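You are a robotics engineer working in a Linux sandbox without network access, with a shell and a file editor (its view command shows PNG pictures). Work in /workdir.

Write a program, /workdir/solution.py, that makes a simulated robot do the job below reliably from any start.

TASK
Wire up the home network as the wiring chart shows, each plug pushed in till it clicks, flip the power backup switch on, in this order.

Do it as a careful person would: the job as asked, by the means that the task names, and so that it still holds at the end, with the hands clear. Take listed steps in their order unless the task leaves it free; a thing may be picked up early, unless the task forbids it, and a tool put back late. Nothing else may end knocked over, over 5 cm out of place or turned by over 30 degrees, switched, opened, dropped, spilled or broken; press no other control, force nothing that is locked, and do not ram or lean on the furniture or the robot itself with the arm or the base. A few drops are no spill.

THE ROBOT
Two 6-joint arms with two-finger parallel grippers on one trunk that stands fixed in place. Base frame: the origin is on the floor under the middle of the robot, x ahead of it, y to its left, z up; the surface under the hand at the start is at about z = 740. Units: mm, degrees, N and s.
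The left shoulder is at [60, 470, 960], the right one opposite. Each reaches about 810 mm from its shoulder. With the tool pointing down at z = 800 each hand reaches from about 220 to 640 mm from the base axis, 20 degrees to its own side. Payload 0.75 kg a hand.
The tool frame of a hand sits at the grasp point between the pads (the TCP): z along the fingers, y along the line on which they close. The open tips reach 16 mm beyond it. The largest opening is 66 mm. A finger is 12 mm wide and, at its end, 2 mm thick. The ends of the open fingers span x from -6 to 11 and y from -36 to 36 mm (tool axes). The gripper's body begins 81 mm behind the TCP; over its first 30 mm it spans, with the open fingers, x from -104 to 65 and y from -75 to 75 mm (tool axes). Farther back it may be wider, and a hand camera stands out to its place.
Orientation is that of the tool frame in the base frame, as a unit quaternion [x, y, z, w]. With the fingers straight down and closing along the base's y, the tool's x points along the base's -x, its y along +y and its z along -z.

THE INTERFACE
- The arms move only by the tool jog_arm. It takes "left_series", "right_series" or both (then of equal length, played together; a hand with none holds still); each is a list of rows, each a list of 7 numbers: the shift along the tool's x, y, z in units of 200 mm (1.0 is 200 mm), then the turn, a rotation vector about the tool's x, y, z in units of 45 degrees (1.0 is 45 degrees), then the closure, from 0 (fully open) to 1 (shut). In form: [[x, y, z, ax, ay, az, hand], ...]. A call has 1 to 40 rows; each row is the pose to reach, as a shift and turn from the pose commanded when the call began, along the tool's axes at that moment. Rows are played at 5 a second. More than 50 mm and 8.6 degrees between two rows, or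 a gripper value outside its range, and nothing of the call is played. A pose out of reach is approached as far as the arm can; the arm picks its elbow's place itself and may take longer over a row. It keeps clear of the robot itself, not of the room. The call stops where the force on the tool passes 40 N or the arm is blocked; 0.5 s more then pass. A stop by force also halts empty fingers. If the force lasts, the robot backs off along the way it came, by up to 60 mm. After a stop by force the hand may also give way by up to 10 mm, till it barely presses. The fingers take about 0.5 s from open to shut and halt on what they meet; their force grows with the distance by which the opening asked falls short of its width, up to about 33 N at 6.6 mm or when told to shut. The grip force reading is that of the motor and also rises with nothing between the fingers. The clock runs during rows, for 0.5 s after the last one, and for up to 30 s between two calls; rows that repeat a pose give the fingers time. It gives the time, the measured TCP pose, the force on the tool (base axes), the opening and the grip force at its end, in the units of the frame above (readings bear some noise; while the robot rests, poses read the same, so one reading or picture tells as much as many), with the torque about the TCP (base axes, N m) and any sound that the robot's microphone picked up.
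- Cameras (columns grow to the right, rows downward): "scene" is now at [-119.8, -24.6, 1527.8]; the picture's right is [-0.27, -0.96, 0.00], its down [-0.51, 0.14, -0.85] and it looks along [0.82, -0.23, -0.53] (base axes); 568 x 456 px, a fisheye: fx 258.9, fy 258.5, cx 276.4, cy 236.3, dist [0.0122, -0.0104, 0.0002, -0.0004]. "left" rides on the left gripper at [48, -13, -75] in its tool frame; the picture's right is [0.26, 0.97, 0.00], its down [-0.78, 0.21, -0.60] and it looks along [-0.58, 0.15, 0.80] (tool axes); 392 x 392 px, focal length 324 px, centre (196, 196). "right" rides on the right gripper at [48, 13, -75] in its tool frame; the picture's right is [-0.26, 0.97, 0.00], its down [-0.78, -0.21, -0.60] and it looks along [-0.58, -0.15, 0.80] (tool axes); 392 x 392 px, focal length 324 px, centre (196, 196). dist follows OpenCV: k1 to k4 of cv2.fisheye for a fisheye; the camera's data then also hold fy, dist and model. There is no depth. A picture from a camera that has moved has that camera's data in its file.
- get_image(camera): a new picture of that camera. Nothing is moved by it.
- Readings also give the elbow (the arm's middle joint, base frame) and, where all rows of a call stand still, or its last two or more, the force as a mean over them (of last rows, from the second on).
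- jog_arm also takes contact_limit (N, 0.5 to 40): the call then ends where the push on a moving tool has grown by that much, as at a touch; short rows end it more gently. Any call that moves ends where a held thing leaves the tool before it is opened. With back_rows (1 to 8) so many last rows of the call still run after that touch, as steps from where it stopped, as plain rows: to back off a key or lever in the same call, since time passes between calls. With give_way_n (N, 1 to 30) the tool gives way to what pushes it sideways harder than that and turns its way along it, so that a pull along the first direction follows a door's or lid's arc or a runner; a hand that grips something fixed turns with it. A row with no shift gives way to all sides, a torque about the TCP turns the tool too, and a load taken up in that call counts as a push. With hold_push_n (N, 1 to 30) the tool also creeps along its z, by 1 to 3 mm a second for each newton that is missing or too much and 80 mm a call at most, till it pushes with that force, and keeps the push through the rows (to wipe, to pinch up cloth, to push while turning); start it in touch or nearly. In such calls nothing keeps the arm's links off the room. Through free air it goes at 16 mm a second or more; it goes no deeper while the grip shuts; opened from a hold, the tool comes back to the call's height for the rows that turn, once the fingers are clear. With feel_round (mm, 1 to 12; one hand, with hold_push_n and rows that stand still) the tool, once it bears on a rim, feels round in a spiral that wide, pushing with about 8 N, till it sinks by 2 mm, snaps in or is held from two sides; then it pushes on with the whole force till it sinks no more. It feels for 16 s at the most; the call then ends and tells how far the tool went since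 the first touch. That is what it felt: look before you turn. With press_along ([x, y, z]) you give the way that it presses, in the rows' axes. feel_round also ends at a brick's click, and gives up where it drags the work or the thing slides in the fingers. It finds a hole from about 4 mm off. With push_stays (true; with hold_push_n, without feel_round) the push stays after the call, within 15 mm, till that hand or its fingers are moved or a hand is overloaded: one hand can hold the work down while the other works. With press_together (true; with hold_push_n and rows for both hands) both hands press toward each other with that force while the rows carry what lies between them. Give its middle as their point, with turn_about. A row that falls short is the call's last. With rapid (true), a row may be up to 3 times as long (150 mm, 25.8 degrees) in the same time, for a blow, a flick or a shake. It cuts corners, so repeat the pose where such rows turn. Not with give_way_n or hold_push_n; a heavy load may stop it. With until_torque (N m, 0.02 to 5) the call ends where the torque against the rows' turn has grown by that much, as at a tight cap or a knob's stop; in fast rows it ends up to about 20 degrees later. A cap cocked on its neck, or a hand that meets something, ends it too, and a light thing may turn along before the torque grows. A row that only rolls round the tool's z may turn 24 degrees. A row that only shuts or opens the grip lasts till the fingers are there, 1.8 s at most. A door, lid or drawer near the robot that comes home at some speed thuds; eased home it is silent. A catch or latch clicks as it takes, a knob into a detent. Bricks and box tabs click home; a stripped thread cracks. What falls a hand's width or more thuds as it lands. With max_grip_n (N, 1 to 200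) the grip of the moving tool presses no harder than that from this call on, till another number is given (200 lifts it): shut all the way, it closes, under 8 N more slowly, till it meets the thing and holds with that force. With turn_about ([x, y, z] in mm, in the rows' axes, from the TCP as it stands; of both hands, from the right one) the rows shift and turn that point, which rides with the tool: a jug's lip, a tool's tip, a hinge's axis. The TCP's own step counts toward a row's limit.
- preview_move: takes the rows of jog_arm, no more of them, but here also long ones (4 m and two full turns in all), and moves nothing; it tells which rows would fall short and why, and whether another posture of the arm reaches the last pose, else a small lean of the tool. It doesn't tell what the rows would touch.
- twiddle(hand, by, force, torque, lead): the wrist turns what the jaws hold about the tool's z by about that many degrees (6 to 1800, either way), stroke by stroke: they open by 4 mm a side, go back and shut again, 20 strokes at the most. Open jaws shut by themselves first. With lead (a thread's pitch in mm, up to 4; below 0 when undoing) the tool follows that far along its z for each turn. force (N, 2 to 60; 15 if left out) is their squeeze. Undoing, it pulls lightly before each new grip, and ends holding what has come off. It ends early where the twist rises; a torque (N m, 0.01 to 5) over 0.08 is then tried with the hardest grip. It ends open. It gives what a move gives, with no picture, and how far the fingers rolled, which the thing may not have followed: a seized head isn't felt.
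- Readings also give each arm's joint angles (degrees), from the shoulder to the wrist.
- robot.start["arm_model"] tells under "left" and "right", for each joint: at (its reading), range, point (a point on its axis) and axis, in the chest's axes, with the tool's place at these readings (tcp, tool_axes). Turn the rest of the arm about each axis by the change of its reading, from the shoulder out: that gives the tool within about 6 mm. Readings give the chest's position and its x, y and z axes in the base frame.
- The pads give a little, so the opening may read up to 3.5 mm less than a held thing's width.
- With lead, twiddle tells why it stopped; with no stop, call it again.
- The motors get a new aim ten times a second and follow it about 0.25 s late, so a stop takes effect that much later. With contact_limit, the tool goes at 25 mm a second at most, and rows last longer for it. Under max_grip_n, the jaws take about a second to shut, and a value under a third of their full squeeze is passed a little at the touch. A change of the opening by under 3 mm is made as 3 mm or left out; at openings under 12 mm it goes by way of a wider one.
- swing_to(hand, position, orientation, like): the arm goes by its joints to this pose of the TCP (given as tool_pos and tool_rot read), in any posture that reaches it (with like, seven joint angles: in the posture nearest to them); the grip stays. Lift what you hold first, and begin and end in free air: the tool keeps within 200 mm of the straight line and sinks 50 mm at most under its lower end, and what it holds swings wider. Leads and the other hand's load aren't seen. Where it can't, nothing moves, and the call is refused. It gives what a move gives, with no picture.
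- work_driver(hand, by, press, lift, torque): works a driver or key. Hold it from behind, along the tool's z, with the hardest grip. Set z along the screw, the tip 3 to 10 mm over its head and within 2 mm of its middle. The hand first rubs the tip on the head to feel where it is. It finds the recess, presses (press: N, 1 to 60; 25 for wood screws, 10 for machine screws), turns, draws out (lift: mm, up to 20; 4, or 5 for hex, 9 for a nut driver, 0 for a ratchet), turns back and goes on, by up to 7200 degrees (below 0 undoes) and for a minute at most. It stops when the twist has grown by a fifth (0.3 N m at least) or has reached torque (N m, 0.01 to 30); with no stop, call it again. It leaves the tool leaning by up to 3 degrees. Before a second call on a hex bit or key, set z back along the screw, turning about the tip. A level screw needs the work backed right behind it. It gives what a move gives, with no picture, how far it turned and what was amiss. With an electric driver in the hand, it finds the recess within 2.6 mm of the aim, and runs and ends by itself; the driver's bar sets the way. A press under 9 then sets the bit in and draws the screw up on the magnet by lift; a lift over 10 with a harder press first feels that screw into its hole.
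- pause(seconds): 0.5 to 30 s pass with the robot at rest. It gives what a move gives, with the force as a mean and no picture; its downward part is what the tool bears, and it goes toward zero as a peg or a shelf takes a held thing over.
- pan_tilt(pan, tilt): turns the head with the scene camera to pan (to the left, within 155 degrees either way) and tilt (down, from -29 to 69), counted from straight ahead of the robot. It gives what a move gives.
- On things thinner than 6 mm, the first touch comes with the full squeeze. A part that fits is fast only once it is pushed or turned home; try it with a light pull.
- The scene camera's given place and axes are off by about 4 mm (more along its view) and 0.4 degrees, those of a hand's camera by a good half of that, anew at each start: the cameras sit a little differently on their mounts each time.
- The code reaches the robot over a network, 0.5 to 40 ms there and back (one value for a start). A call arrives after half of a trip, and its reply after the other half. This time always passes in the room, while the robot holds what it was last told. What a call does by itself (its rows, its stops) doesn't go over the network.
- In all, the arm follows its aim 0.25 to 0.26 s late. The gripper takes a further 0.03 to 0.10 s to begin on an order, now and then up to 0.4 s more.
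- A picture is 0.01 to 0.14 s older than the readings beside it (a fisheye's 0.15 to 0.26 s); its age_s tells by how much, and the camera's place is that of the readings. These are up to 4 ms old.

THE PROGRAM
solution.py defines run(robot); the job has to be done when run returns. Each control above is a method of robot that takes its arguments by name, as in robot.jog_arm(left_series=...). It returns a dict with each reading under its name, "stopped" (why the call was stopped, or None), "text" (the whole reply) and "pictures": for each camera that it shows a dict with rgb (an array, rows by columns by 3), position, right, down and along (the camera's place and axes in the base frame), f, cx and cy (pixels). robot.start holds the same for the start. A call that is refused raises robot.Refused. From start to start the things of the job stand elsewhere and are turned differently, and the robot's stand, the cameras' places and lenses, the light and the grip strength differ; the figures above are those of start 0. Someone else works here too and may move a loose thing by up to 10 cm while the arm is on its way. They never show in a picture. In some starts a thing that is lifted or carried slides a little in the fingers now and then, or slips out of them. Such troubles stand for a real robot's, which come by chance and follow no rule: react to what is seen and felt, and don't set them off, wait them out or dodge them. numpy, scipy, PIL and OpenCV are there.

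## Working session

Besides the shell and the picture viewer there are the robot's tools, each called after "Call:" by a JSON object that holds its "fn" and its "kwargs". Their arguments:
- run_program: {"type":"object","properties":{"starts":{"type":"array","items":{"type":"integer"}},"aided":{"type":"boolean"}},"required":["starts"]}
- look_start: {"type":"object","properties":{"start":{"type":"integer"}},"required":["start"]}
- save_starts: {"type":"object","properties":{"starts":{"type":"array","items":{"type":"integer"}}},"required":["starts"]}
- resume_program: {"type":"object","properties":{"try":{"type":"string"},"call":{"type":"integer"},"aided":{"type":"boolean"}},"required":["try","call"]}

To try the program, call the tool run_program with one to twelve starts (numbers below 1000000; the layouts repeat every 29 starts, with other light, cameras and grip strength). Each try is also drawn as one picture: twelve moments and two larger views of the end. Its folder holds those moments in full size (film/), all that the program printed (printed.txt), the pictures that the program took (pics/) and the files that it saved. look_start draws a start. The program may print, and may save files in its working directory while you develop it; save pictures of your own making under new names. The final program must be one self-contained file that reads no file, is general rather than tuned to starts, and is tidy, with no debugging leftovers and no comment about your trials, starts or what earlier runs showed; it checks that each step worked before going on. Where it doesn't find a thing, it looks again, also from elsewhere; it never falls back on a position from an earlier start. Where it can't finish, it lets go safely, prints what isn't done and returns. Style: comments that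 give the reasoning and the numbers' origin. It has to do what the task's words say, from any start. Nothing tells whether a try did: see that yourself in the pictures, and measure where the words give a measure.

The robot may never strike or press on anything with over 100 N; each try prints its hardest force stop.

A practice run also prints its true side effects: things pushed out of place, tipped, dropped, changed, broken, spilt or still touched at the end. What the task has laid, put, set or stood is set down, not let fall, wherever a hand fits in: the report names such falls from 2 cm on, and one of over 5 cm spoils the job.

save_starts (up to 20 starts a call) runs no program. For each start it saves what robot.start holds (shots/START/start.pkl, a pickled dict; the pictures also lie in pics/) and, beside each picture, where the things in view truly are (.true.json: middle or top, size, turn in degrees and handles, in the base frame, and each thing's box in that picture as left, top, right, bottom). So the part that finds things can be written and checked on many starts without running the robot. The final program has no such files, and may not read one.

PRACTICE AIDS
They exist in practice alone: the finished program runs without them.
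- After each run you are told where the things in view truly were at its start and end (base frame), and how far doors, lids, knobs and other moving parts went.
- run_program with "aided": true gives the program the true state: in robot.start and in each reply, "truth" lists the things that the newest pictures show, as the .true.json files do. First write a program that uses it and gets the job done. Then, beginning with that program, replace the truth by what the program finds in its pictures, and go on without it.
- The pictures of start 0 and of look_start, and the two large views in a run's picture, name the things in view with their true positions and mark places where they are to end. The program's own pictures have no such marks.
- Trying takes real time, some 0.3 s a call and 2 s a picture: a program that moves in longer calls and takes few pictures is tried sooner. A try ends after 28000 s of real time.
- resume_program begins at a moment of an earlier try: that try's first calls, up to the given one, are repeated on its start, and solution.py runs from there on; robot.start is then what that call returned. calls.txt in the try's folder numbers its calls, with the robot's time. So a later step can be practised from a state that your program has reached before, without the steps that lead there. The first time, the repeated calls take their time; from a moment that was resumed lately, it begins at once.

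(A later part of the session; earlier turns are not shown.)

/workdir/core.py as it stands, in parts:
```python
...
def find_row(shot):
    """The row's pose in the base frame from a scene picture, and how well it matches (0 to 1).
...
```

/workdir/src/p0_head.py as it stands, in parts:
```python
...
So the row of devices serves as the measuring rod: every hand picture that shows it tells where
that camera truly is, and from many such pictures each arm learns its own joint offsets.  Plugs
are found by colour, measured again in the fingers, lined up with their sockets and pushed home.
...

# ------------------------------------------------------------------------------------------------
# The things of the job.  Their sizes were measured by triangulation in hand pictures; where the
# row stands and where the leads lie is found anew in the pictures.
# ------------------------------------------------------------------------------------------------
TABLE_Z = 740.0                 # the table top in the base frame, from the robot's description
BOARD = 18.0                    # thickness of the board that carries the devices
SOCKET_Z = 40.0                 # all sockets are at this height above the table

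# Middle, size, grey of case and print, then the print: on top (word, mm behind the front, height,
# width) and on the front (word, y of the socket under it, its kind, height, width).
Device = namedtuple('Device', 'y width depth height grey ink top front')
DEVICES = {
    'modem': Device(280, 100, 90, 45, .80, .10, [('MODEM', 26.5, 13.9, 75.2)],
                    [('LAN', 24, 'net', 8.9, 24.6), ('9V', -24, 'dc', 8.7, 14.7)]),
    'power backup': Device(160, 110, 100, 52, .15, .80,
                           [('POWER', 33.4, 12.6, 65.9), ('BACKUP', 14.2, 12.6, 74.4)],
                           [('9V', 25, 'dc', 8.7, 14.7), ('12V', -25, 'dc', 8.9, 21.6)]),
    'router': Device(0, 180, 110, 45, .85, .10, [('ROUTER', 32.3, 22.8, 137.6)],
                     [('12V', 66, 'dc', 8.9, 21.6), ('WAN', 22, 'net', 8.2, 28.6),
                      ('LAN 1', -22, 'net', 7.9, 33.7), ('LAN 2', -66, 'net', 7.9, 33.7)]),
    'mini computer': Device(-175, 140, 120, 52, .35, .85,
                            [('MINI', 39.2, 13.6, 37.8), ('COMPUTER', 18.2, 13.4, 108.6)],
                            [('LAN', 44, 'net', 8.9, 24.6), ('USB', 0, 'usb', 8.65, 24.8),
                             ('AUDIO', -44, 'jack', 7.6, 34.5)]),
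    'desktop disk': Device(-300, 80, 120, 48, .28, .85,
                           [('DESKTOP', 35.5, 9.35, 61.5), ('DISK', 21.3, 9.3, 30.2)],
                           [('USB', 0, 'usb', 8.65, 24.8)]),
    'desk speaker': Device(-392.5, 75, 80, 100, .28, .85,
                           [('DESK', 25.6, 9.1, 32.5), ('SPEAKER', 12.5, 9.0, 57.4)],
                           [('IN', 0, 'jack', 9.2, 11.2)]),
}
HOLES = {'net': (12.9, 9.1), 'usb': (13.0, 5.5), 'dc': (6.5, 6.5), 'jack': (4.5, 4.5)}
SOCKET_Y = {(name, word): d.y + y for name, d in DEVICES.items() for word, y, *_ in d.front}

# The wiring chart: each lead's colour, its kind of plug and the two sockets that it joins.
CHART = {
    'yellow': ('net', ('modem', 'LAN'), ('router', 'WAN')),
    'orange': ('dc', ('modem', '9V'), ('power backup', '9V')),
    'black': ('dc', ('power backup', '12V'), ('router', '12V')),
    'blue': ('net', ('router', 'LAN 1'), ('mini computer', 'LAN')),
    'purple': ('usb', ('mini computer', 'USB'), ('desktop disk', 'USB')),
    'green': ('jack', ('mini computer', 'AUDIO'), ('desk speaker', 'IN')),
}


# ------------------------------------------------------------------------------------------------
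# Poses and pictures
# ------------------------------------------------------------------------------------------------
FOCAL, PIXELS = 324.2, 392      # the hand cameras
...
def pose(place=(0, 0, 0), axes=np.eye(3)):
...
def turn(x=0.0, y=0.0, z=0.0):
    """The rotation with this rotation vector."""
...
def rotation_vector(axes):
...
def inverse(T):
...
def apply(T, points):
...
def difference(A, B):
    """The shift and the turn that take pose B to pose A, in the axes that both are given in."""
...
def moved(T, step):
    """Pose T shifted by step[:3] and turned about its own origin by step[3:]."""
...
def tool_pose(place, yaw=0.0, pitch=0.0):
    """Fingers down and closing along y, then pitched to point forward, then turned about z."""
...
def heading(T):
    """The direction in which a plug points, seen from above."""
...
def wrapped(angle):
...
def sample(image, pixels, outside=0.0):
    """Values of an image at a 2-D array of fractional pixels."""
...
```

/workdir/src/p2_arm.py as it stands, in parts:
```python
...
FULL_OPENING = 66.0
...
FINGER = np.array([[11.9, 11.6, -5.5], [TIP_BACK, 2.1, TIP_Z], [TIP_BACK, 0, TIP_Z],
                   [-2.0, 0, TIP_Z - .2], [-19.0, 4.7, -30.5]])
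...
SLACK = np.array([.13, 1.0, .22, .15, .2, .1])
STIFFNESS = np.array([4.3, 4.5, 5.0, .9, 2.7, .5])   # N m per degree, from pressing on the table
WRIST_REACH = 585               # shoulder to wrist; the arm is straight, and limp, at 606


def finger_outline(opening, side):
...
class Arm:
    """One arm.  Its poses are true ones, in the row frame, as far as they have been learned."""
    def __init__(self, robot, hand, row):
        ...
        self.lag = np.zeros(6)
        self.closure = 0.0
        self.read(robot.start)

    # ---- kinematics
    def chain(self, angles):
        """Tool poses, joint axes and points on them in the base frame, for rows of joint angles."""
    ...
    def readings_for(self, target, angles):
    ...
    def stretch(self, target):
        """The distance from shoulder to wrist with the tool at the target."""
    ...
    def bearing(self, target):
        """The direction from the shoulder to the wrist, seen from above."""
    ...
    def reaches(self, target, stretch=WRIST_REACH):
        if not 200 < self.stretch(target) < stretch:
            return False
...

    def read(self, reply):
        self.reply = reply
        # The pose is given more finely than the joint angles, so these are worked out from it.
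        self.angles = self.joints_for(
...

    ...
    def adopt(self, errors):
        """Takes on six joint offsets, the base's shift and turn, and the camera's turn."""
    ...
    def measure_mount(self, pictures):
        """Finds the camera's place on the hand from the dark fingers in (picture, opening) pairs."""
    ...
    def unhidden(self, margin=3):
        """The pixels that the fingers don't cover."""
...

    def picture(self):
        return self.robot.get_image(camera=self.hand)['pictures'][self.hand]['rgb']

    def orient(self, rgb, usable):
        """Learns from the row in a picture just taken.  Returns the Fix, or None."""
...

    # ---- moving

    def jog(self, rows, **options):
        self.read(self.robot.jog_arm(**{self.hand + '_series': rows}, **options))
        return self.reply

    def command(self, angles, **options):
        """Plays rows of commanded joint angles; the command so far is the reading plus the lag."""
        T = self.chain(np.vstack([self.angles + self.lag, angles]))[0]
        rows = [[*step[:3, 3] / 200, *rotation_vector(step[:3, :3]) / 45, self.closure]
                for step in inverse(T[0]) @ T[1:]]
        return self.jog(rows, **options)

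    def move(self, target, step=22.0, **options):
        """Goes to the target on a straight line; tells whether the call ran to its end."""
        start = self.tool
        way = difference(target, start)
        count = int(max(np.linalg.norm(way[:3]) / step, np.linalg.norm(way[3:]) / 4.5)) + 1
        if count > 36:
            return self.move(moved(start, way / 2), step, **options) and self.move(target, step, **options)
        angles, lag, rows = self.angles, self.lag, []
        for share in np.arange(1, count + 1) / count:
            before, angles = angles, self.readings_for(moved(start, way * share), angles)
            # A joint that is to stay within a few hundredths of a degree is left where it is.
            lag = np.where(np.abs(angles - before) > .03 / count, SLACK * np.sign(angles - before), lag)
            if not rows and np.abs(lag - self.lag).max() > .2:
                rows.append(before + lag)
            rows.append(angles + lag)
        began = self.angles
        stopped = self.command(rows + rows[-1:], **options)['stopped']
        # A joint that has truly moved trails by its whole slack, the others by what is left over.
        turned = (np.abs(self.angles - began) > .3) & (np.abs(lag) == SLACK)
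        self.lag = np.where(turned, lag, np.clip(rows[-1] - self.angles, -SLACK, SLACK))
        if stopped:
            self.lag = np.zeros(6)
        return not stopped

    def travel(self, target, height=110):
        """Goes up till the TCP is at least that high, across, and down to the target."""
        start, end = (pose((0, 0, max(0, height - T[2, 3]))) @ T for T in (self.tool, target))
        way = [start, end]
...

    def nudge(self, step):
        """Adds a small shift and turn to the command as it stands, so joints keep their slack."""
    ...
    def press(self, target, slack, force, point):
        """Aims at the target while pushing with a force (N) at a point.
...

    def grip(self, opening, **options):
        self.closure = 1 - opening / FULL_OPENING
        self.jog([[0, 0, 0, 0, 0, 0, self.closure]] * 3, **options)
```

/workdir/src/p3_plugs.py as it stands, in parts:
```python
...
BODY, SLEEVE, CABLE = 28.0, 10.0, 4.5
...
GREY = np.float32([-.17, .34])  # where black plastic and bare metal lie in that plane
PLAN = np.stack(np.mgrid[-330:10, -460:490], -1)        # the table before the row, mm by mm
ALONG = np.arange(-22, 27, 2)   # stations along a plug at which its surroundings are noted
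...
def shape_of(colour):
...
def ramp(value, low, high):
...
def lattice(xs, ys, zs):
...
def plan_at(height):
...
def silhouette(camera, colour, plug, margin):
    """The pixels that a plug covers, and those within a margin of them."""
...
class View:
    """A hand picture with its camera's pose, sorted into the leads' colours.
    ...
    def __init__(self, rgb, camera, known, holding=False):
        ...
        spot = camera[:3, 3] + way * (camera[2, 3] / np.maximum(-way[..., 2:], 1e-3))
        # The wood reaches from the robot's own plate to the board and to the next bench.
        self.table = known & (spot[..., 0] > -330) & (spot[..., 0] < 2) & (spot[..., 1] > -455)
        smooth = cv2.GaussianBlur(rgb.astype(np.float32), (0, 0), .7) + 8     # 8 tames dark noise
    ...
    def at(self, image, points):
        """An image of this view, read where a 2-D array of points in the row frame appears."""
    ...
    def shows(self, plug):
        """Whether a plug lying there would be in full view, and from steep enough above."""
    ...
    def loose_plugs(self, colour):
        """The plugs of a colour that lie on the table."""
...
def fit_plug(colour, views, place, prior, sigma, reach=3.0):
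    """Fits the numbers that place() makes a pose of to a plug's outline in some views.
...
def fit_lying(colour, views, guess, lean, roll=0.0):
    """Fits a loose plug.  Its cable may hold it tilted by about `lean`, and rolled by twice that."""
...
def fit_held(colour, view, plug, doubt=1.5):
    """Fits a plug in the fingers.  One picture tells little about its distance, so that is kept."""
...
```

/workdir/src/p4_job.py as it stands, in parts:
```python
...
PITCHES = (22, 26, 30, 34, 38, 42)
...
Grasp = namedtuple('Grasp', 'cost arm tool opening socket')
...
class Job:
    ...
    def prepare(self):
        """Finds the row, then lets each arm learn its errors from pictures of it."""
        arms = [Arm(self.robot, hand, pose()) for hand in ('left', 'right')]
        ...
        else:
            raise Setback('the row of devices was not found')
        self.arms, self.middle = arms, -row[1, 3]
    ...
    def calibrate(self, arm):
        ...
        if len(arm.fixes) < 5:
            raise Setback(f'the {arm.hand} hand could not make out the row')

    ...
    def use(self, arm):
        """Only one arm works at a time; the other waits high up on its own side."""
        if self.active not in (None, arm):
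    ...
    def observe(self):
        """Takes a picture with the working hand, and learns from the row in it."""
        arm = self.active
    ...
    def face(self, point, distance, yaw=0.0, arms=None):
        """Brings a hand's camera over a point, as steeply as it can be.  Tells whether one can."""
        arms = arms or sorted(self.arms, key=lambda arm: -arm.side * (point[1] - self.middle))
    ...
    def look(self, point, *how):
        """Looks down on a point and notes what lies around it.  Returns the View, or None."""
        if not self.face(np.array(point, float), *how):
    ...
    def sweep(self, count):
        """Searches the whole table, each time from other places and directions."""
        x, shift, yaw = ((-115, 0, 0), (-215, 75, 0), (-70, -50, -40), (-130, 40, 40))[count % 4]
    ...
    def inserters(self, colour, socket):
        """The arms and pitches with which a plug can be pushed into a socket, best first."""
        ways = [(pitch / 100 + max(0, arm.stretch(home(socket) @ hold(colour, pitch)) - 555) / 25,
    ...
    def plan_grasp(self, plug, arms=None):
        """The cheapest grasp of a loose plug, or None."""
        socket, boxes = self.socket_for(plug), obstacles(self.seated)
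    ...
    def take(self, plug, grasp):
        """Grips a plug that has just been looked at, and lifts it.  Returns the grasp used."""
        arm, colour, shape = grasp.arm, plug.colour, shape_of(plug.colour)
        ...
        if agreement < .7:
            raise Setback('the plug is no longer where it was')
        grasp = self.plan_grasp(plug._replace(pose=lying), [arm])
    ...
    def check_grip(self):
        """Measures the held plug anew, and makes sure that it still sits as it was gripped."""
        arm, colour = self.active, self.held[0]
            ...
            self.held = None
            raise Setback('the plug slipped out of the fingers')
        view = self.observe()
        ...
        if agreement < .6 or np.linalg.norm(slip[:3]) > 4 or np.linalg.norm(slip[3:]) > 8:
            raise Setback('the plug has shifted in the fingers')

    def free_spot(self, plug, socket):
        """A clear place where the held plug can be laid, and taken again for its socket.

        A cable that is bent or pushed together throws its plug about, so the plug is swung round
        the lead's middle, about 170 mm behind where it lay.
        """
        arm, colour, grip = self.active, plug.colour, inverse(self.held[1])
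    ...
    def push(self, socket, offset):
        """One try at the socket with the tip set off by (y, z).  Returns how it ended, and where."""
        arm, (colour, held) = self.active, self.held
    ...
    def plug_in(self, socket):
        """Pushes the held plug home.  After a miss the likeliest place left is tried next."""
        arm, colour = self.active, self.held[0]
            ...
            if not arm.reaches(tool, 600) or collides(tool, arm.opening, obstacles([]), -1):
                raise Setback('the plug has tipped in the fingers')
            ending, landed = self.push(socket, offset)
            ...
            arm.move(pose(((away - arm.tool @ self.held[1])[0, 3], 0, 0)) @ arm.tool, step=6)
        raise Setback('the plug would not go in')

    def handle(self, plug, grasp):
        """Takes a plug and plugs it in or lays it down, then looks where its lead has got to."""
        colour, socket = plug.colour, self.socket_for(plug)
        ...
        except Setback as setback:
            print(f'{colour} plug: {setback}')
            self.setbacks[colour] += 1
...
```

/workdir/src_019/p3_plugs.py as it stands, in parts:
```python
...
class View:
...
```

View /workdir/v/a.png

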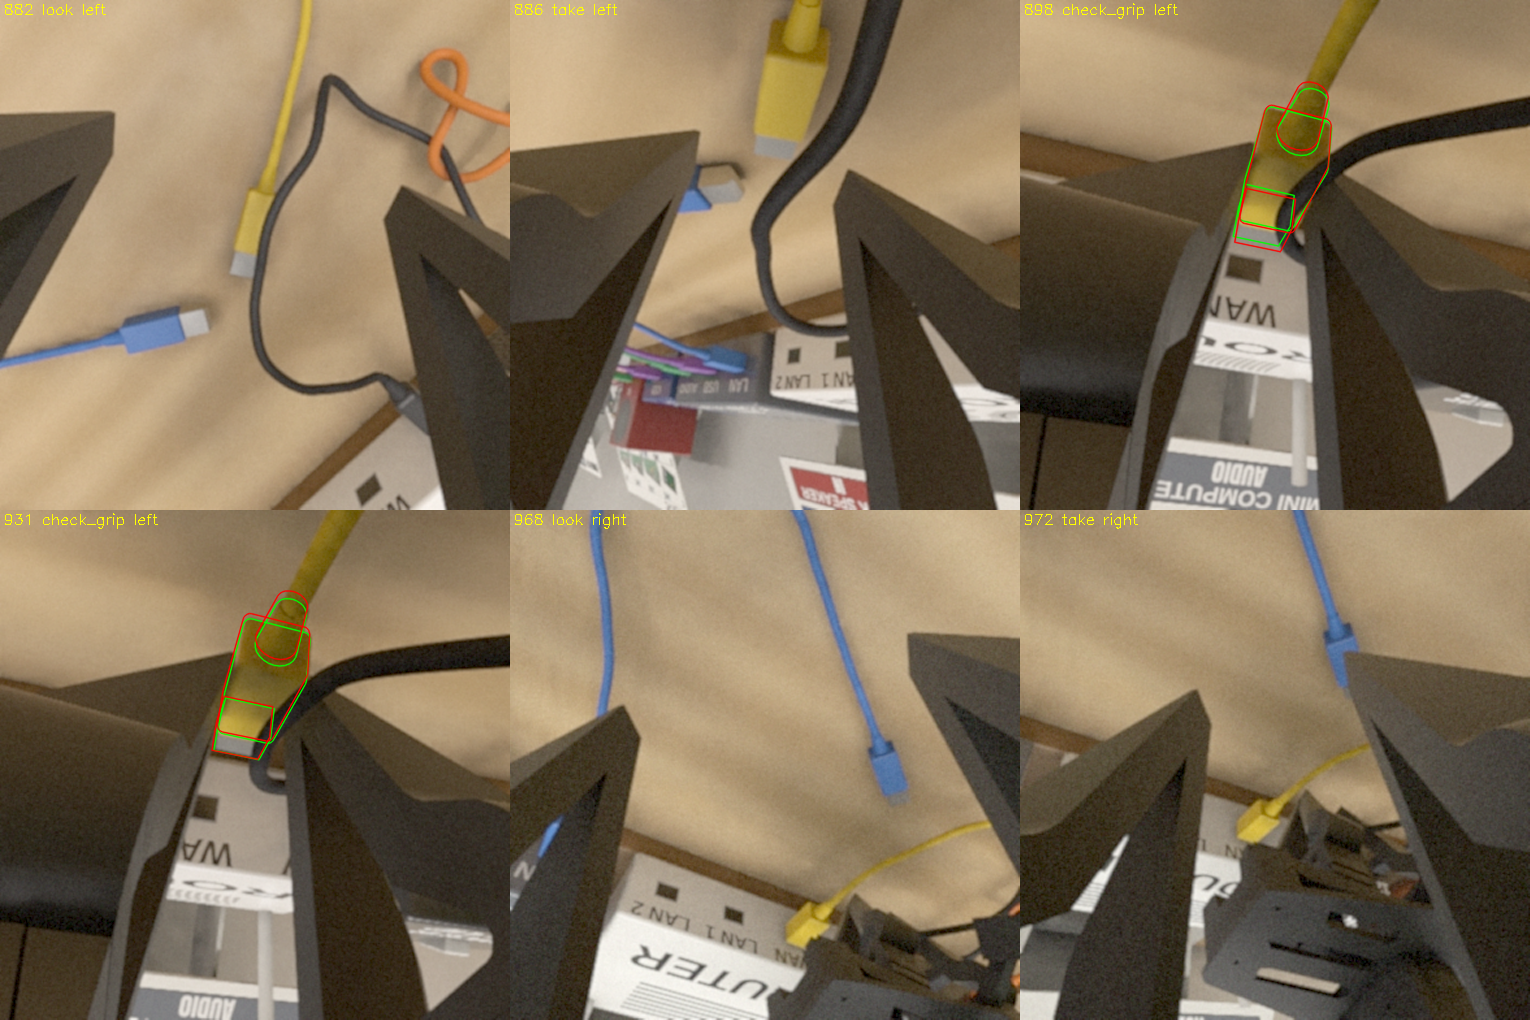

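```bash
cd /workdir; cp -r src src_020; python - <<'E'
import re
p='src/p0_head.py';s=open(p).read()
s=s.replace('''    'orange': ('dc', ('modem', '9V'), ('power backup', '9V')),
    'black': ('dc', ('power backup', '12V'), ('router', '12V')),
''','''    'black': ('dc', ('power backup', '12V'), ('router', '12V')),
    'orange': ('dc', ('modem', '9V'), ('power backup', '9V')),
''').replace('''# The wiring chart: each lead's colour, its kind of plug and the two sockets that it joins.
''','''# The wiring chart: each lead's colour, its kind of plug and the two sockets that it joins.  It
# sets no order.  A finished lead hangs over the loose ones, which then have to be dragged out and
# may roll over; so on each half of the row the plugs that have an upper side come first.
''').replace('''    'green': ('jack', ('mini computer', 'AUDIO'), ('desk speaker', 'IN')),
}
''','''    'green': ('jack', ('mini computer', 'AUDIO'), ('desk speaker', 'IN')),
}


class Setback(Exception):
    """A step didn't work; the job goes on from a new look."""
''')
open(p,'w').write(s)

p='src/p2_arm.py';s=open(p).read()
a=s.index('    def picture(self):');b=s.index('    def orient(')
s=s[:a]+'''    def picture(self):
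        return self.call('get_image', camera=self.hand)['pictures'][self.hand]['rgb']

'''+s[b:]
s=s.replace('''        self.closure = 0.0
        self.read(robot.start)''','''        self.closure = 0.0
        self.heard = ''                         # the sounds since someone last emptied this
        self.read(robot.start)''').replace("        self.reply = reply\n","")
a=s.index('    # ---- moving');b=s.index('    def nudge(')
s=s[:a]+'''    # ---- moving

    def call(self, control, **arguments):
        try:
            reply = getattr(self.robot, control)(**arguments)
        except self.robot.Refused as refusal:
            raise Setback(f'the robot refused a call: {refusal}') from refusal
        self.heard += str(reply.get('heard') or '')
        return reply

    def jog(self, rows, **options):
        """Plays rows; tells whether the call ran to its end."""
        reply = self.call('jog_arm', **{self.hand + '_series': rows}, **options)
        self.read(reply)
        if reply['stopped']:                    # a stop sets the command to the reading
            self.lag = np.zeros(6)
        return not reply['stopped']

    def command(self, angles):
        """Plays rows of commanded joint angles; the command so far is the reading plus the lag."""
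        T = self.chain(np.vstack([self.angles + self.lag, angles]))[0]
        return self.jog([[*step[:3, 3] / 200, *rotation_vector(step[:3, :3]) / 45, self.closure]
                         for step in inverse(T[0]) @ T[1:]])

    def move(self, target, step=22.0):
        """Goes to the target on a straight line, by at most `step` mm in a row."""
        start = self.tool
        way = difference(target, start)
        count = int(max(np.linalg.norm(way[:3]) / step, np.linalg.norm(way[3:]) / 4.5)) + 1
        if count > 36:
            self.move(moved(start, way / 2), step)
            self.move(target, step)
            return
        angles, lag, rows = self.angles, self.lag, []
        for share in np.arange(1, count + 1) / count:
            before, angles = angles, self.readings_for(moved(start, way * share), angles)
            # A joint that is to stay within a few hundredths of a degree is left where it is.
            lag = np.where(np.abs(angles - before) > .03 / count, SLACK * np.sign(angles - before), lag)
            if not rows and np.abs(lag - self.lag).max() > .2:
                rows.append(before + lag)
            rows.append(angles + lag)
        began = self.angles
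        if not self.command(rows + rows[-1:]):
            raise Setback(f'the {self.hand} hand was stopped on its way')
        # A joint that has truly moved trails by its whole slack, the others by what is left over.
        turned = (np.abs(self.angles - began) > .3) & (np.abs(lag) == SLACK)
        self.lag = np.where(turned, lag, np.clip(rows[-1] - self.angles, -SLACK, SLACK))
        if np.linalg.norm(difference(target, self.tool)) > 20:      # twice what the slack explains
            raise Setback(f'the {self.hand} hand fell short of its aim')

    def travel(self, target, height=110):
        """Goes up till the TCP is at least that high, across, and down to the target."""
        start, end = (pose((0, 0, max(0, height - T[2, 3]))) @ T for T in (self.tool, target))
        way = [start, end]
        if abs(self.yaw(end) - self.yaw(start)) > 120:  # the short way round may meet a stop
            way.insert(1, tool_pose((start[:3, 3] + end[:3, 3]) / 2,
                                    (self.yaw(start) + self.yaw(end)) / 2, 10))
        for T in way:
            if np.linalg.norm(difference(T, self.tool)) > 6:
                self.move(T)
        if target[2, 3] < height:
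            self.move(target)

    def aim(self, angles):
        """Commands these joint angles as they are, and gives the arm time to get there."""
        done = self.command([(self.angles + self.lag + angles) / 2, angles, angles])
        if done:
            self.lag = angles - self.angles
        return done

'''+s[b:]
s=s.replace('''    def grip(self, opening, **options):
        self.closure = 1 - opening / FULL_OPENING
        self.jog([[0, 0, 0, 0, 0, 0, self.closure]] * 3, **options)''','''    def grip(self, opening):
        self.closure = 1 - min(1, opening / FULL_OPENING)
        self.jog([[0, 0, 0, 0, 0, 0, self.closure]] * 3)''')
open(p,'w').write(s)

p='src/p3_plugs.py';s=open(p).read()
s=s.replace('np.mgrid[-330:10, -460:490]','np.mgrid[-342:10, -460:490]').replace("(spot[..., 0] > -330)","(spot[..., 0] > -342)").replace("# The wood reaches from the robot's own plate to the board and to the next bench.","# The wood reaches from the table's near edge to the board and to the next bench.")
s+='''

def fit_seated(colour, view, plug):
    """Fits a plug that sticks in a socket, where it can only have come out along its length."""
    return fit_plug(colour, [view], lambda *x: plug @ pose(x[:3], turn(*x[3:])), np.zeros(6),
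                    (6, 1, .3, 1, 1, 1), 5)
'''
open(p,'w').write(s)

s=open('src/p4_job.py').read()
a=s.index('\n\n# ------------------------------------------------------------------------------------------------\n# The job')
plan=s[:a]
plan+='''

# ------------------------------------------------------------------------------------------------
# Planning to drag a lead
# ------------------------------------------------------------------------------------------------
# A loose lead lies as a U.  Pinched at its bend and dragged, it follows like a trailer.
# A Drag holds the bend's places, how far the U has turned at each, and how far it is pushed together.
Drag = namedtuple('Drag', 'places turns squeeze')
EDGE = -330                     # the bend stays on the table, whose near edge is at -348


def on_plan(image, places, outside=0.0):
    """A map of the table, read at an array of places."""
    return sample(image.astype(np.float32), (np.atleast_2d(places) - PLAN[0, 0])[None, :, ::-1], outside)[0]


def under_loop(colour, margin):
    """The part of the table that a lead hangs over when both its ends are plugged in."""
    left, right = (SOCKET_Y[socket] for socket in CHART[colour][1:])
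    # Finished loops reach 165 to 195 mm out from the row, and bulge to a width of 90 mm at least.
    size = np.array([190, max(45, (left - right) / 2)]) + margin
    return ((np.abs(PLAN - [0, (left + right) / 2]) / size) ** 2.5).sum(-1) < 1


def drags(bend, front):
    """Ways to drag a U by its bend: back along its length, and then to either side."""
    length = np.linalg.norm(front - bend)
    ahead = (front - bend) / length
    for x, aside in lattice(EDGE + np.array([0, 25, 50, 80]), np.arange(-330, 331, 30), [0])[:, :2]:
        corner = bend - ahead * max(0, bend[0] - x) / max(.7, ahead[0])
        places = np.vstack([np.linspace(bend, corner, 8)[:-1], np.linspace(corner, (x, corner[1] + aside), 25)])
        turns, squeeze, trailing = [], 0, front
        for place in places:
            way = trailing - place
            squeeze = max(squeeze, length - np.linalg.norm(way))
            trailing = place + way * min(1, length / np.linalg.norm(way))
            turns.append(np.degrees(np.arctan2(way @ [-ahead[1], ahead[0]], way @ ahead)))
        yield Drag(places, np.array(turns), squeeze)


def dragged(points, drag, k=-1):
    """Where points of the U are at a step of the drag."""
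    return drag.places[k] + (points - drag.places[0]) @ turn(z=drag.turns[k])[:2, :2].T


def pinch(place, across, pitch):
    """The tool with its fingertips on the table, closing along the direction `across`."""
    tool = tool_pose((0, 0, 0), across, pitch)
    lowest = min(apply(tool, FINGER[2:4]), key=lambda corner: corner[2])
    return pose((*place, 0) - lowest) @ tool
'''
open('src/p4_plan.py','w').write(plan)
import os;os.remove('src/p4_job.py')
E
cat > src/p5_job.py <<'E'


# ------------------------------------------------------------------------------------------------
# The job
# ------------------------------------------------------------------------------------------------
SWITCH = np.array([51.0, 160.0, 75.0])  # the raised end of the rocker, which is pressed for on


class Job:
    def __init__(self, robot):
        self.robot = robot
        self.arms = [Arm(robot, hand, pose()) for hand in ('left', 'right')]
        self.active = None
        self.middle = 0.0               # the row's y straight ahead of the robot
        self.seated = {}                # socket: colour
        self.loose = []                 # Sightings
        self.traces = {colour: np.zeros(PLAN.shape[:2], np.float32) for colour in CHART}
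        self.held = None                # colour, and pose in the tool frame as last seen
        self.gripped = None             # that pose when the fingers had just shut
        self.switched = False

    # ---- getting to know the place

    def prepare(self):
        """Finds the row, then lets each arm learn its errors from pictures of it."""
        for arm in self.arms:           # out of the scene camera's way
            arm.move(tool_pose((300, 420 * arm.side, TABLE_Z + 310)))
        for pan, tilt in ((0, 48), (-15, 40), (15, 55)):
            self.robot.pan_tilt(pan=pan, tilt=tilt)
            row, score = find_row(self.robot.get_image(camera='scene')['pictures']['scene'])
            if score > .6:
                break
        else:
            raise Setback('the row of devices was not found')
        self.middle = -row[1, 3]
        for arm in self.arms:
            arm.row = row
            arm.adopt(arm.errors)
        for arm in self.arms[::-1]:
            self.use(arm)
            self.calibrate(arm)

    def calibrate(self, arm):
        # From high and safe to low and close, with all joints at various angles.
        views = [tool_pose((x, self.middle + y * arm.side, z), yaw * arm.side, pitch)
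                 for x, y, z, yaw, pitch in (
                     (-150, 250, 170, 0, 10), (-100, 330, 130, -25, 5), (-110, 300, 70, -20, 30),
                     (-80, 200, 65, 20, 20), (-140, 130, 120, 25, 25), (-90, 60, 110, -20, 25),
                     (-60, 30, 60, 0, 35), (-160, 50, 70, -15, 20))]
        arm.move(views[0])
        pictures = []
        for opening in (30, FULL_OPENING):
            arm.grip(opening)
            pictures.append((arm.picture(), arm.opening))
        arm.measure_mount(pictures)
        for view in views:
            arm.move(view)
            arm.orient(arm.picture(), arm.unhidden())
        if len(arm.fixes) < 5:
            raise Setback(f'the {arm.hand} hand could not make out the row')

    def park(self, arm):
        arm.travel(tool_pose((-220, self.middle + 420 * arm.side, 250)))

    def use(self, arm):
        """Only one arm works at a time; the other waits high up on its own side."""
        if self.active not in (None, arm):
            self.park(self.active)
        self.active = arm

    # ---- looking

    def observe(self, sockets_too=False):
        """Takes a picture with the working hand, and learns from the row in it."""
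        arm = self.active
        rgb, known = arm.picture(), arm.unhidden()
        for socket, colour in self.seated.items():
            known &= ~silhouette(arm.camera, colour, home(socket), 4)
        own = self.held and silhouette(arm.camera, self.held[0], arm.tool @ self.held[1], 8)
        arm.orient(rgb, known & ~own if self.held else known)
        return View(rgb, arm.camera, arm.unhidden() if sockets_too else known, sockets_too or bool(self.held))

    def face(self, point, distance, yaws=(0,), arms=None, steepest=-20):
        """Brings a hand's camera over a point, as steeply as it can be.  Tells whether one can."""
        arms = arms or sorted(self.arms, key=lambda arm: -arm.side * (point[1] - self.middle))
        for pitch, turned, arm in ((p, y, a) for p in range(steepest, 41, 10) for a in arms
                                   for y in (*yaws, -25 * a.side)):
            tool = tool_pose((0, 0, 0), turned, pitch)
            # The fingers hide the lower part of the picture, so the point goes above its middle.
            tool = pose(point - apply(tool @ arm.mount, (0, -.1 * distance, distance))) @ tool
            if tool[2, 3] > 65 and arm.reaches(tool) and not collides(
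                    tool, FULL_OPENING, obstacles(self.seated), 12):
                self.use(arm)
                arm.travel(tool)
                if arm.opening < 50:
                    arm.grip(FULL_OPENING)
                return True
        return False

    def look(self, point, *how):
        """Looks down on a point and notes what lies around it.  Returns the View, or None."""
        if not self.face(np.array(point, float), *how):
            return None
        view = self.observe()
        seen = view.at(view.table, plan_at(CABLE)) > .9
        for colour, trace in self.traces.items():
            trace[seen] = view.at(view.lead[colour], plan_at(CABLE))[seen]
        found = [plug for colour in CHART if self.open_sockets(colour)
                 for plug in view.loose_plugs(colour)]
        self.loose = found + [old for old in self.loose if not view.shows(old.pose) and not any(
            new.colour == old.colour and np.linalg.norm((new.pose - old.pose)[:2, 3]) < 25
            for new in found)]
        return view

    def open_sockets(self, colour):
        return [socket for socket in CHART[colour][1:] if socket not in self.seated]

    def sighted(self, colour):
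        return [plug for plug in self.loose if plug.colour == colour]

    def forget(self, colour):
        self.loose = [plug for plug in self.loose if plug.colour != colour]
        self.traces[colour][:] = 0

    def search(self, colour, places, yaw=0.0):
        """Looks at one place after another till no loose plug of this colour is missing."""
        for x, y in places:
            if len(self.sighted(colour)) >= len(self.open_sockets(colour)):
                return
            self.look((x, y, 0), 290, [yaw])

    def sweep(self, colour, count):
        """Searches the whole table, each time from other places and directions."""
        x, shift, yaw = ((-115, 75, 0), (-235, 0, 0), (-70, -50, -40), (-160, 40, 40))[count % 4]
        goal = SOCKET_Y[self.open_sockets(colour)[0]]
        ys = sorted(np.arange(-380, 400, 150) + shift, key=lambda y: abs(y - goal))
        self.search(colour, [(x, y) for y in ys], yaw)

    def survey(self):
        # Pictures from 290 mm span 340 mm, so places 150 mm apart show everything twice.
        for y in np.arange(370, -400, -150):
            for x in (-250, -115):
                self.look((x, y, 0), 290)

    def course(self, colour):
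        """The places that a lead covers: the largest patch of its colour, bridged where others
        cross it.  That leaves out shadows which pass for black."""
        mask = cv2.morphologyEx((self.traces[colour] > .5).astype(np.uint8), cv2.MORPH_OPEN, np.ones((2, 2)))
        labels = cv2.connectedComponents(cv2.dilate(mask, np.ones((17, 17))))[1] * mask
        return PLAN[labels == np.bincount(labels[labels > 0], minlength=2)[1:].argmax() + 1]

    def clutter(self, colour):
        """A map of what is in a lead's way: the other leads, and all under the finished ones."""
        others = sum(trace for name, trace in self.traces.items() if name != colour)
        loops = [under_loop(name, 0) for name in CHART if name != colour and not self.open_sockets(name)]
        return np.clip(others + sum(loops), 0, 1)

    # ---- dragging leads into the open

    def bend_of(self, colour, course):
        """Where to pinch a U, the direction across its cable there, and the U's open end."""
        plugs = [plug.pose[:2, 3] for plug in self.sighted(colour)]
        front = np.mean(plugs if len(plugs) == 2 else course[course[:, 0] > course[:, 0].max() - 50], 0)
        crowding = on_plan(cv2.blur(self.clutter(colour), (25, 25)), course)
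        merit = np.linalg.norm(course - front, axis=1) - 400 * crowding - 5 * np.maximum(0, EDGE - course[:, 0])
        piece = course[np.linalg.norm(course - course[merit.argmax()], axis=1) < 11]
        along = np.linalg.svd(piece - piece.mean(0))[2][0]
        return piece.mean(0), np.degrees(np.arctan2(along[1], along[0])), front

    def plan_drag(self, colour, avoid=(), arms=None):
        """The arm and its poses for dragging a lead to where its plugs are easier to take, or None.

        The places in `avoid` are to be uncovered by it.
        """
        course = self.course(colour)
        if len(course) < 400:           # less than a third of a lead
            return None
        bend, along, front = self.bend_of(colour, course)
        ends = course[np.linalg.norm(course - bend, axis=1) > np.linalg.norm(front - bend) - 35]
        clutter = self.clutter(colour)
        crowding = cv2.blur(clutter, (41, 41))
        goal = np.array([0, np.mean([SOCKET_Y[socket] for socket in CHART[colour][1:]])])
        helper = self.inserters(colour, CHART[colour][1])[0][1]

        def trouble(drag):
            plugs, whole = dragged(ends[::8], drag), dragged(course[::8], drag)
            pointing = dragged(front, drag) - drag.places[-1]
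            tool = tool_pose((*plugs.mean(0), 20), np.degrees(np.arctan2(pointing[1], pointing[0])), PITCHES[0])
            # The second end stays where it lies if that is within 270 mm of the sockets.
            return (30 * on_plan(crowding, plugs, 1).mean() + 6 * on_plan(clutter, whole, 1).mean()
                    + max(0, np.linalg.norm(plugs.mean(0) - goal) - 270) / 50
                    + ramp(helper.stretch(tool), WRIST_REACH - 60, WRIST_REACH)
                    + sum(4 * ramp(np.linalg.norm(whole - place, axis=1).min(), 45, 20) for place in avoid))

        def effort(drag):
            sweeping = np.mean([on_plan(clutter, dragged(course[::8], drag, k)).mean() for k in (12, 18, 24)])
            return (.5 + np.linalg.norm(np.diff(drag.places, axis=0), axis=1).sum() / 600
                    + drag.squeeze / 15 + 3 * sweeping)

        as_it_lies = trouble(Drag([bend], [0], 0))
        options = sorted(((trouble(drag) + effort(drag), drag) for drag in drags(bend, front)),
                         key=lambda option: option[0])
        arms = arms or sorted(self.arms, key=lambda arm: -arm.side * (bend[1] - self.middle))
        for drag in [drag for cost, drag in options[:30] if cost < as_it_lies]:
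            for pitch, arm in ((pitch, arm) for pitch in (0, 20, 35) for arm in arms):
                yaw = wrapped(2 * (along + 90 * arm.side)) / 2 - 90 * arm.side
                tools = [pinch(drag.places[k], yaw + drag.turns[k], pitch) for k in (0, 7, 15, 23, 31)]
                if all(NEAREST < arm.stretch(tool) < WRIST_REACH - 10 for tool in tools) and all(
                        arm.reaches(tool) and not collides(tool, 20, obstacles([])) for tool in tools):
                    return arm, tools
        return None

    def draw_out(self, colour, avoid=()):
        """Drags a lead by its bend, if that helps.  Tells whether it did so."""
        plan = self.plan_drag(colour, avoid)
        if plan:
            arm, tools = plan
            self.look((*tools[0][:2, 3], 0), 220, [arm.yaw(tools[0])], [arm])
            plan = self.plan_drag(colour, avoid, [arm])
        if plan is None:
            return False
        arm, tools = plan
        front = self.bend_of(colour, self.course(colour))[2]
        self.use(arm)
        arm.travel(pose((0, 0, 30)) @ tools[0], 90)
        self.come_down(Grasp(0, arm, pose((0, 0, -1)) @ tools[0], 18, None), CABLE + 3)
        arm.grip(0)
        if not 1 < arm.opening < CABLE + 2:
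            raise Setback(f'the fingers closed to {arm.opening:.1f} mm on the cable')
        self.forget(colour)
        for tool in tools:              # high enough for the fingertips to pass over plugs
            if np.linalg.norm(difference(pose((0, 0, 18)) @ tool, arm.tool)) > 10:
                arm.move(pose((0, 0, 18)) @ tool, step=12)
        arm.move(pose((0, 0, 3)) @ tools[-1], step=5)
        self.let_go()
        bend = tools[-1][:2, 3]
        plugs = apply(tools[-1] @ inverse(tools[0]), (*front, 0))[:2]
        self.look((*(bend + 2 * plugs) / 3, 0), 290)
        self.search(colour, [plugs, front])
        return True

    # ---- choosing

    def inserters(self, colour, socket):
        """The arms and pitches with which a plug can be pushed into a socket, best first."""
        ways = [(pitch / 100 + max(0, arm.stretch(home(socket) @ hold(colour, pitch)) - 555) / 25,
                 arm, pitch) for arm in self.arms for pitch in PITCHES]
        return sorted((way for way in ways if way[0] < 1.9), key=lambda way: way[0])

    def socket_for(self, plug):
        """The socket for a plug, and how far (0 to 1) it has to cross its own lead to get there.

        The left end of a U gets the left socket.  An end that is carried across the other one
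        twists the lead, which then rolls that one over or stands up in a coil.
        """
        sockets = self.open_sockets(plug.colour)
        rest = [other.pose[:2, 3] for other in self.sighted(plug.colour)
                if np.linalg.norm((other.pose - plug.pose)[:2, 3]) > 8] or self.course(plug.colour)
        if len(sockets) == 1 or not len(rest):
            return sockets[0], 0.0
        left = turn(z=heading(plug.pose))[:2, 1]
        side = np.copysign(1, (plug.pose[:2, 3] - np.mean(rest, 0)) @ left)
        socket = max(sockets, key=lambda socket: side * SOCKET_Y[socket])
        return socket, ramp(side * (plug.pose[:2, 3] - home(socket)[:2, 3]) @ left, 0, 90)

    def plan_grasp(self, plug, socket, arms=None):
        """The cheapest grasp of a loose plug, or None."""
        boxes = obstacles(self.seated)
        ways = [(*way, socket) for way in self.inserters(plug.colour, socket)]
        ways += [(2.2 + abs(pitch - 26) / 100, arm, pitch, None) for arm in self.arms
                 for pitch in (26, 34, 42, 10, 0, -15)]
        options = [(cost + effort, arm, aim if low < CABLE else None, (pitch, along, low, room))
                   for cost, along, low, room in finger_places(plug)
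                   for effort, arm, pitch, aim in ways if arm in (arms or self.arms)]
        for cost, arm, aim, how in sorted(options, key=lambda option: option[0]):
            tool, opening = tool_at(plug, *how)
            if (NEAREST < arm.stretch(tool) < WRIST_REACH and not collides(tool, opening, boxes)
                    and arm.reaches(tool) and arm.reaches(pose((0, 0, 30)) @ tool, WRIST_REACH + 5)):
                return Grasp(cost, arm, tool, opening, aim)
        return None

    def choose(self, colour, close):
        """The end of a lead to take next, its socket and its grasp; or None."""
        choices = []
        for plug in self.sighted(colour):
            socket, crossing = self.socket_for(plug)
            grasp = self.plan_grasp(plug, socket)
            if grasp:                   # a plug in the close view needs no second look
                cost = grasp.cost + (12 if keyed(colour) else 5) * crossing - .6 * (plug.view is close)
                choices.append((cost, plug, socket, grasp))
        return min(choices, key=lambda choice: choice[0])[1:] if choices else None

    # ---- taking and laying down

    def take(self, plug, socket, grasp):
        """Grips a plug that has just been looked at, and lifts it.  Returns the grasp used."""
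        arm, colour = grasp.arm, plug.colour
        # The view from above gave the plug's place.  One from the side tells its tilt, which has
        # to be right within 3 degrees or the nose jams, and one from behind its roll.
        views = [plug.view]
        yaws = sorted(heading(plug.pose) + np.array([-65, 65]),
                      key=lambda yaw: abs(wrapped(yaw - arm.bearing(grasp.tool))))
        if self.face(plug.pose[:3, 3], 200, yaws, [arm], 0):
            views.append(self.observe())
        self.use(arm)
        arm.travel(pose((0, 0, 28)) @ grasp.tool, 90)
        views.append(self.observe())
        lying, agreement = max((fit_lying(colour, views, plug.pose, 8, roll) for roll in (-15, 15)),
                               key=lambda fit: fit[1])
        if agreement < .7:
            raise Setback('the plug is no longer where it was')
        grasp = self.plan_grasp(plug._replace(pose=lying), socket, [arm])
        if grasp is None:
            raise Setback('the plug lies so that the hand can\'t take it')
        self.come_down(grasp, shape_of(colour).height, crowded=plug.room.min() < 12)
        self.seize(colour, lying)
        if plug.covered[ALONG > 0].any() or lying[0, 3] > -70:      # out from under what is over it
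            arm.move(pose(turn(z=heading(lying)) @ (-25, 0, 6)) @ arm.tool, step=8)
        arm.move(pose((0, 0, 45)) @ arm.tool, step=12)
        return grasp

    def come_down(self, grasp, height, crowded=False):
        """Lowers the open fingers beside a thing: first over its top, then straight down.

        Among cables they come shut and open only there, so that no raised cable gets between them.
        """
        arm, up = grasp.arm, np.cross(grasp.tool[:3, 1], np.cross((0, 0, 1), grasp.tool[:3, 1]))
        arm.grip(2 if crowded else grasp.opening)
        arm.move(pose(up * (height + 4)) @ grasp.tool)
        arm.nudge(difference(pose(up * (height + 1)) @ grasp.tool, arm.tool))
        if crowded:
            arm.grip(grasp.opening)
        arm.nudge(difference(pose(up * (height - 1)) @ grasp.tool, arm.tool))
        for above in np.linspace(height - 1, 0, 4)[1:]:
            arm.nudge(difference(pose(up * above) @ grasp.tool, arm.tool) * [.5, .5, 1, .5, .5, .5])
        arm.lag = np.clip(arm.lag, -SLACK, SLACK)

    def seize(self, colour, plug):
        arm = self.active
        arm.grip(0)
        # The pads give by about 1 mm.  A wider grip has caught a cable as well.
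        if not -2.5 < arm.opening - shape_of(colour).width < 1:
            raise Setback(f'the fingers closed to {arm.opening:.1f} mm on the plug')
        # The fingers have centred the plug and turned it into their plane.
        seen = inverse(arm.tool) @ plug
        tilt = np.degrees(np.arctan2(-seen[2, 0], seen[0, 0]))
        self.gripped = pose(seen[:3, 3] * [1, 0, 1], turn(y=tilt))
        self.held = colour, self.gripped

    def check_grip(self):
        """Measures the held plug anew, and makes sure that it still sits as it was gripped."""
        arm, colour = self.active, self.held[0]
        if arm.opening < shape_of(colour).width - 3.5:
            raise Setback('the plug slipped out of the fingers')
        view = self.observe()
        plug, agreement = fit_held(colour, view, arm.tool @ self.gripped)
        if agreement < .75:
            plug, agreement = fit_held(colour, view, arm.tool @ self.gripped, 5)
        self.held = colour, inverse(arm.tool) @ plug
        slip = difference(self.held[1], self.gripped)
        if agreement < .6 or np.linalg.norm(slip[:3]) > 4 or np.linalg.norm(slip[3:]) > 8:
            raise Setback('the plug has shifted in the fingers')

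    def free_spot(self, plug, socket):
        """A clear place where the held plug can be laid, and taken again for its socket.

        A cable that is bent or pushed together throws its plug about, so the plug is swung round
        the lead's middle, about 170 mm behind where it lay.
        """
        arm, colour, grip = self.active, self.held[0], inverse(self.held[1])
        mess = cv2.blur(self.clutter(colour), (39, 61)) + 2 * cv2.blur(self.clutter(colour), (23, 41))
        ways = self.inserters(colour, socket)
        ways = [way for way in ways if way[0] < ways[0][0] + .3]
        bend = apply(plug, (-170, 0, 0))
        alone = len(self.open_sockets(colour)) == 1     # the other end can't follow
        spots = []
        for x, y in lattice(np.arange(-280, -75, 10), np.arange(-400, 400, 8), [0])[:, :2].astype(int):
            natural = np.degrees(np.arctan2(y - bend[1], x - bend[0]))
            cost = (20 * mess[x - PLAN[0, 0, 0], y - PLAN[0, 0, 1]] + abs(x + 130) / 300
                    + (abs(y - plug[1, 3]) + abs(y - SOCKET_Y[socket])) / 300
                    + abs(np.hypot(x - bend[0], y - bend[1]) - 170) / (60 if alone else 200))
            spots += [(cost + abs(off) / (40 if alone else 200), (x, y), natural + off)
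                      for off in (-40, -20, 0, 20, 40)]
        for _, place, yaw in sorted(spots):
            spot = pose((*place, shape_of(colour).height / 2), turn(z=yaw))
            if (NEAREST < arm.stretch(spot @ grip) < WRIST_REACH and any(
                    other.stretch(spot @ hold(colour, pitch)) < WRIST_REACH - 20 for _, other, pitch in ways)
                    and arm.reaches(spot @ grip)):
                return spot
        return pose((-230, self.middle + 30 * arm.side, shape_of(colour).height / 2))

    def lay_down(self, spot):
        arm = self.active
        tool = spot @ inverse(self.held[1])
        tool = pose((0, 0, max(0, .8 - lowest_tip(tool, 0)))) @ tool
        arm.travel(pose((0, 0, 20)) @ tool, 80)
        arm.move(pose((0, 0, 5)) @ tool, step=6)
        arm.move(tool, step=3)
        self.let_go()

    def let_go(self):
        """Opens the fingers and rises; if a cable holds them back, it tries to slip it off."""
        arm, self.held = self.active, None
        for opening, aside in ((arm.opening + 12, 0), (45, 0), (14, 20), (14, -40)):
            arm.grip(opening)
            try:
                if aside:
                    arm.move(pose((0, aside, 0)) @ arm.tool, step=8)
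                arm.move(pose((-8, 0, 50)) @ arm.tool, step=12)
                return
            except Setback:
                continue
        raise Setback(f'the {arm.hand} hand is caught')

    # ---- plugging in

    def push(self, socket, offset):
        """One try at the socket with the tip set off by (y, z).  Returns how it ended, and where."""
        arm, (colour, held) = self.active, self.held
        nose = shape_of(colour).nose
        tip = held @ pose((BODY / 2 + nose, 0, 0))
        mouth = np.array([0, SOCKET_Y[socket], SOCKET_Z])
        goal = pose(mouth + (0, *offset))
        # Once all joints have taken up their slack in a run-up, small steps stay within 0.5 mm.
        arm.move(pose((-24, 0, 0)) @ goal @ inverse(tip))
        slack = []
        for _ in range(20):
            off = difference(arm.tool @ tip, goal)
            if off[0] > (-2.2 if np.hypot(*off[1:3]) < .9 else -1):
                break
            if not arm.nudge(np.r_[3.5 if off[0] < -8 else 1.5 if off[0] < -2.2 else .6, -.4 * off[1:]]):
                return 'blocked', None
            slack.append(arm.lag)
        if np.hypot(*off[1:3]) > 1.3 or len(slack) < 3:
            return 'blocked', None
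        slack, force, landed = np.mean(slack[-3:], 0), 0.0, None
        clicks = arm.heard.count('snap')
        # A nose that has gone in askew jams, and is freed by rocking the plug about its tip.
        tilt, tilts = 0, [2, 4, 6, 3, 0, -2, -4, -6, -3, 0]
        for _ in range(50):
            before = (arm.tool @ tip)[:3, 3]
            # Outside, the tip is steered to the goal; inside, the socket guides it.
            aside = (goal[:3, 3] - before) * [0, .5, .5] * (before[0] < 1.2)
            target = pose(before + aside + (1.2, 0, 0), turn(y=tilt)) @ inverse(tip)
            going = arm.press(target, slack, (force, 0, 0), before)
            now = (arm.tool @ tip)[:3, 3] - mouth
            if landed is None and now[0] > -.3:
                landed = now[1:]
            if arm.heard.count('snap') > clicks:
                if going:               # a last push, to be sure that it is all the way in
                    arm.press(pose((.6, 0, 0)) @ arm.tool, slack, (min(force, 12), 0, 0), before)
                break
            # On a device's front the tip gives by under 1 mm; with 11 N it is 4 mm into a socket.
            if not going or not tilts or (now[0] < 2.4 and force > 11):
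                break
            if force > 19 and now[0] - before[0] < .5:
                tilt = tilts.pop(0)
            # The arm's spring is about 2.6 N per mm: what the step fell short is asked as force.
            # Sockets take up to 19 N, and with the joints' friction 40 N stop the arm.
            force = np.clip(force + 2.6 * (1.2 - (now[0] - before[0])), 0, 21)
        arm.aim(arm.angles)
        clicked = arm.heard.count('snap') > clicks and now[0] > nose - 7
        return 'home' if clicked else 'missed' if now[0] < 2.4 else 'stuck', now[1:] if landed is None else landed

    def back_off(self, socket):
        arm = self.active
        arm.move(pose((-8, 0, 0)) @ arm.tool, step=2)
        away = -BODY / 2 - shape_of(self.held[0]).nose - 42 - (arm.tool @ self.held[1])[0, 3]
        arm.move(pose((away, 0, 0)) @ arm.tool, step=6)

    def plug_in(self, socket):
        """Pushes the held plug home.  After a miss the likeliest place left is tried next."""
        arm, colour = self.active, self.held[0]
        places = lattice(np.arange(-5, 5.1, .25), np.arange(-6, 6.1, .25), [0])[:, :2]
        belief = (1 + (places ** 2 / [1.0, 1.7]).sum(1) / 3) ** -2.5

        def catches(landed):            # a socket's funnel takes a tip that is 1.5 mm off
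            return ramp(np.abs(places - landed).max(1), 2.0, 1.0)

        offset, endings = np.zeros(2), Counter()
        while endings.total() < 9 and endings['stuck'] < 2 and endings['missed'] < 5:
            self.check_grip()
            tool = home(socket) @ inverse(self.held[1])
            if not arm.reaches(tool, 600) or collides(tool, arm.opening, obstacles([]), -1):
                raise Setback('the plug has tipped in the fingers')
            ending, landed = self.push(socket, offset)
            if ending == 'home':
                self.seated[socket] = colour
                self.let_go()
                return
            endings[ending] += 1
            if ending != 'blocked':
                belief = belief * (1 - (.9 if ending == 'missed' else .3) * catches(landed))
                offset = max(places[::7], key=lambda place: belief @ catches(place))
            self.back_off(socket)
        raise Setback('the plug would not go in')

    def handle(self, plug, socket, grasp):
        """Takes a plug and plugs it in or lays it down, then looks where its lead has got to."""
        arm, colour = grasp.arm, plug.colour
        places = [other.pose[:2, 3] for other in self.sighted(colour) if other is not plug]
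        try:
            if self.take(plug, socket, grasp).socket:
                before = pose((-shape_of(colour).nose - 42, 0, 0)) @ home(socket)
                arm.travel(before @ inverse(self.held[1]), 90)
                self.plug_in(socket)
        except Setback as setback:
            print(f'{colour} plug: {setback}')
        self.forget(colour)
        if socket not in self.seated:
            places.insert(0, self.put_down(plug.pose, socket))
        # An end that is dragged follows the other one.
        between = (plug.pose[1, 3] + SOCKET_Y[socket]) / 2
        self.search(colour, places + [(-130, between), (-220, plug.pose[1, 3])])

    def put_down(self, taken_from, socket):
        """Empties the hand.  Returns where the plug that it held, or was to take, should lie."""
        arm = self.active
        if self.held and arm.opening > shape_of(self.held[0]).width - 3.5:
            spot = self.free_spot(taken_from, socket)
            self.lay_down(spot)
            return spot[:2, 3]
        place = (arm.tool if self.held else taken_from)[:2, 3]
        if self.held or arm.tool[2, 3] < 50:
            self.let_go()
        return place

    def wire(self, colour):
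        """Works on one lead till both its ends are in, or till it seems no use."""
        sweeps, dragged_leads, close = 0, Counter(), None
        for _ in range(24):
            if not self.open_sockets(colour) or sweeps > 4 or self.popped():
                return
            choice = self.choose(colour, close)
            if len(self.open_sockets(colour)) == 2 and not keyed(colour) and dragged_leads[colour] < 2:
                dragged_leads[colour] += 1 if self.draw_out(colour) else 2
            elif choice is None:
                self.sweep(colour, sweeps)
                sweeps += 1
            elif choice[0].view is close:
                self.handle(*choice)
                close = None
            else:                       # things move, so a plug is taken only after a close look
                plug, _, grasp = choice
                close = self.look(plug.pose[:3, 3], 190, [heading(plug.pose)], [grasp.arm])
                self.loose = [other for other in self.loose if other is not plug]

    # ---- checking

    def popped(self):
        return any('pop' in arm.heard for arm in self.arms)

    def inspect(self):
        """Looks at every plug in its socket; one that has come out has to be plugged in again."""
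        for arm in self.arms:
            arm.heard = ''
        view = None
        for socket in sorted(self.seated, key=lambda socket: -self.active.side * SOCKET_Y[socket]):
            colour, agreement = self.seated[socket], 0
            for yaw in (None, 0, 35, -35):      # at first, the last picture may do
                if yaw is not None and self.face(home(socket)[:3, 3] - (0, 40 * self.active.side, 0), 190, [yaw]):
                    view = self.observe(sockets_too=True)
                if view and view.shows(home(socket)):
                    plug, agreement = fit_seated(colour, view, home(socket))
                    if agreement > .7:
                        break
            if agreement < .5:
                del self.seated[socket]
            elif plug[0, 3] < -BODY / 2 - 2.5:
                self.reseat(socket, plug)
                view = None

    def reseat(self, socket, plug):
        """Takes a plug that hangs half out of its socket and pushes it home again."""
        colour = self.seated.pop(socket)
        _, arm, pitch = self.inserters(colour, socket)[0]
        shape = shape_of(colour)
        grasp = Grasp(0, arm, plug @ hold(colour, pitch), shape.width + 10, socket)
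        self.use(arm)
        arm.travel(pose((0, 0, 40)) @ grasp.tool)
        self.come_down(grasp, shape.height, crowded=True)
        self.seize(colour, plug)
        self.back_off(socket)
        self.plug_in(socket)
E
python - <<'E'
p='/workdir/src/p2_arm.py';s=open(p).read()
s=s.replace('''the arm is straight, and limp, at 606
''','''the arm is straight, and limp, at 606
NEAREST = 230                   # any nearer, the hand meets the arm's own foot
''').replace("if not 200 < self.stretch(target) < stretch:","if not NEAREST < self.stretch(target) < stretch:")
open(p,'w').write(s)
E
./build.sh; python -c "import core"
```

```text
(no output)
```

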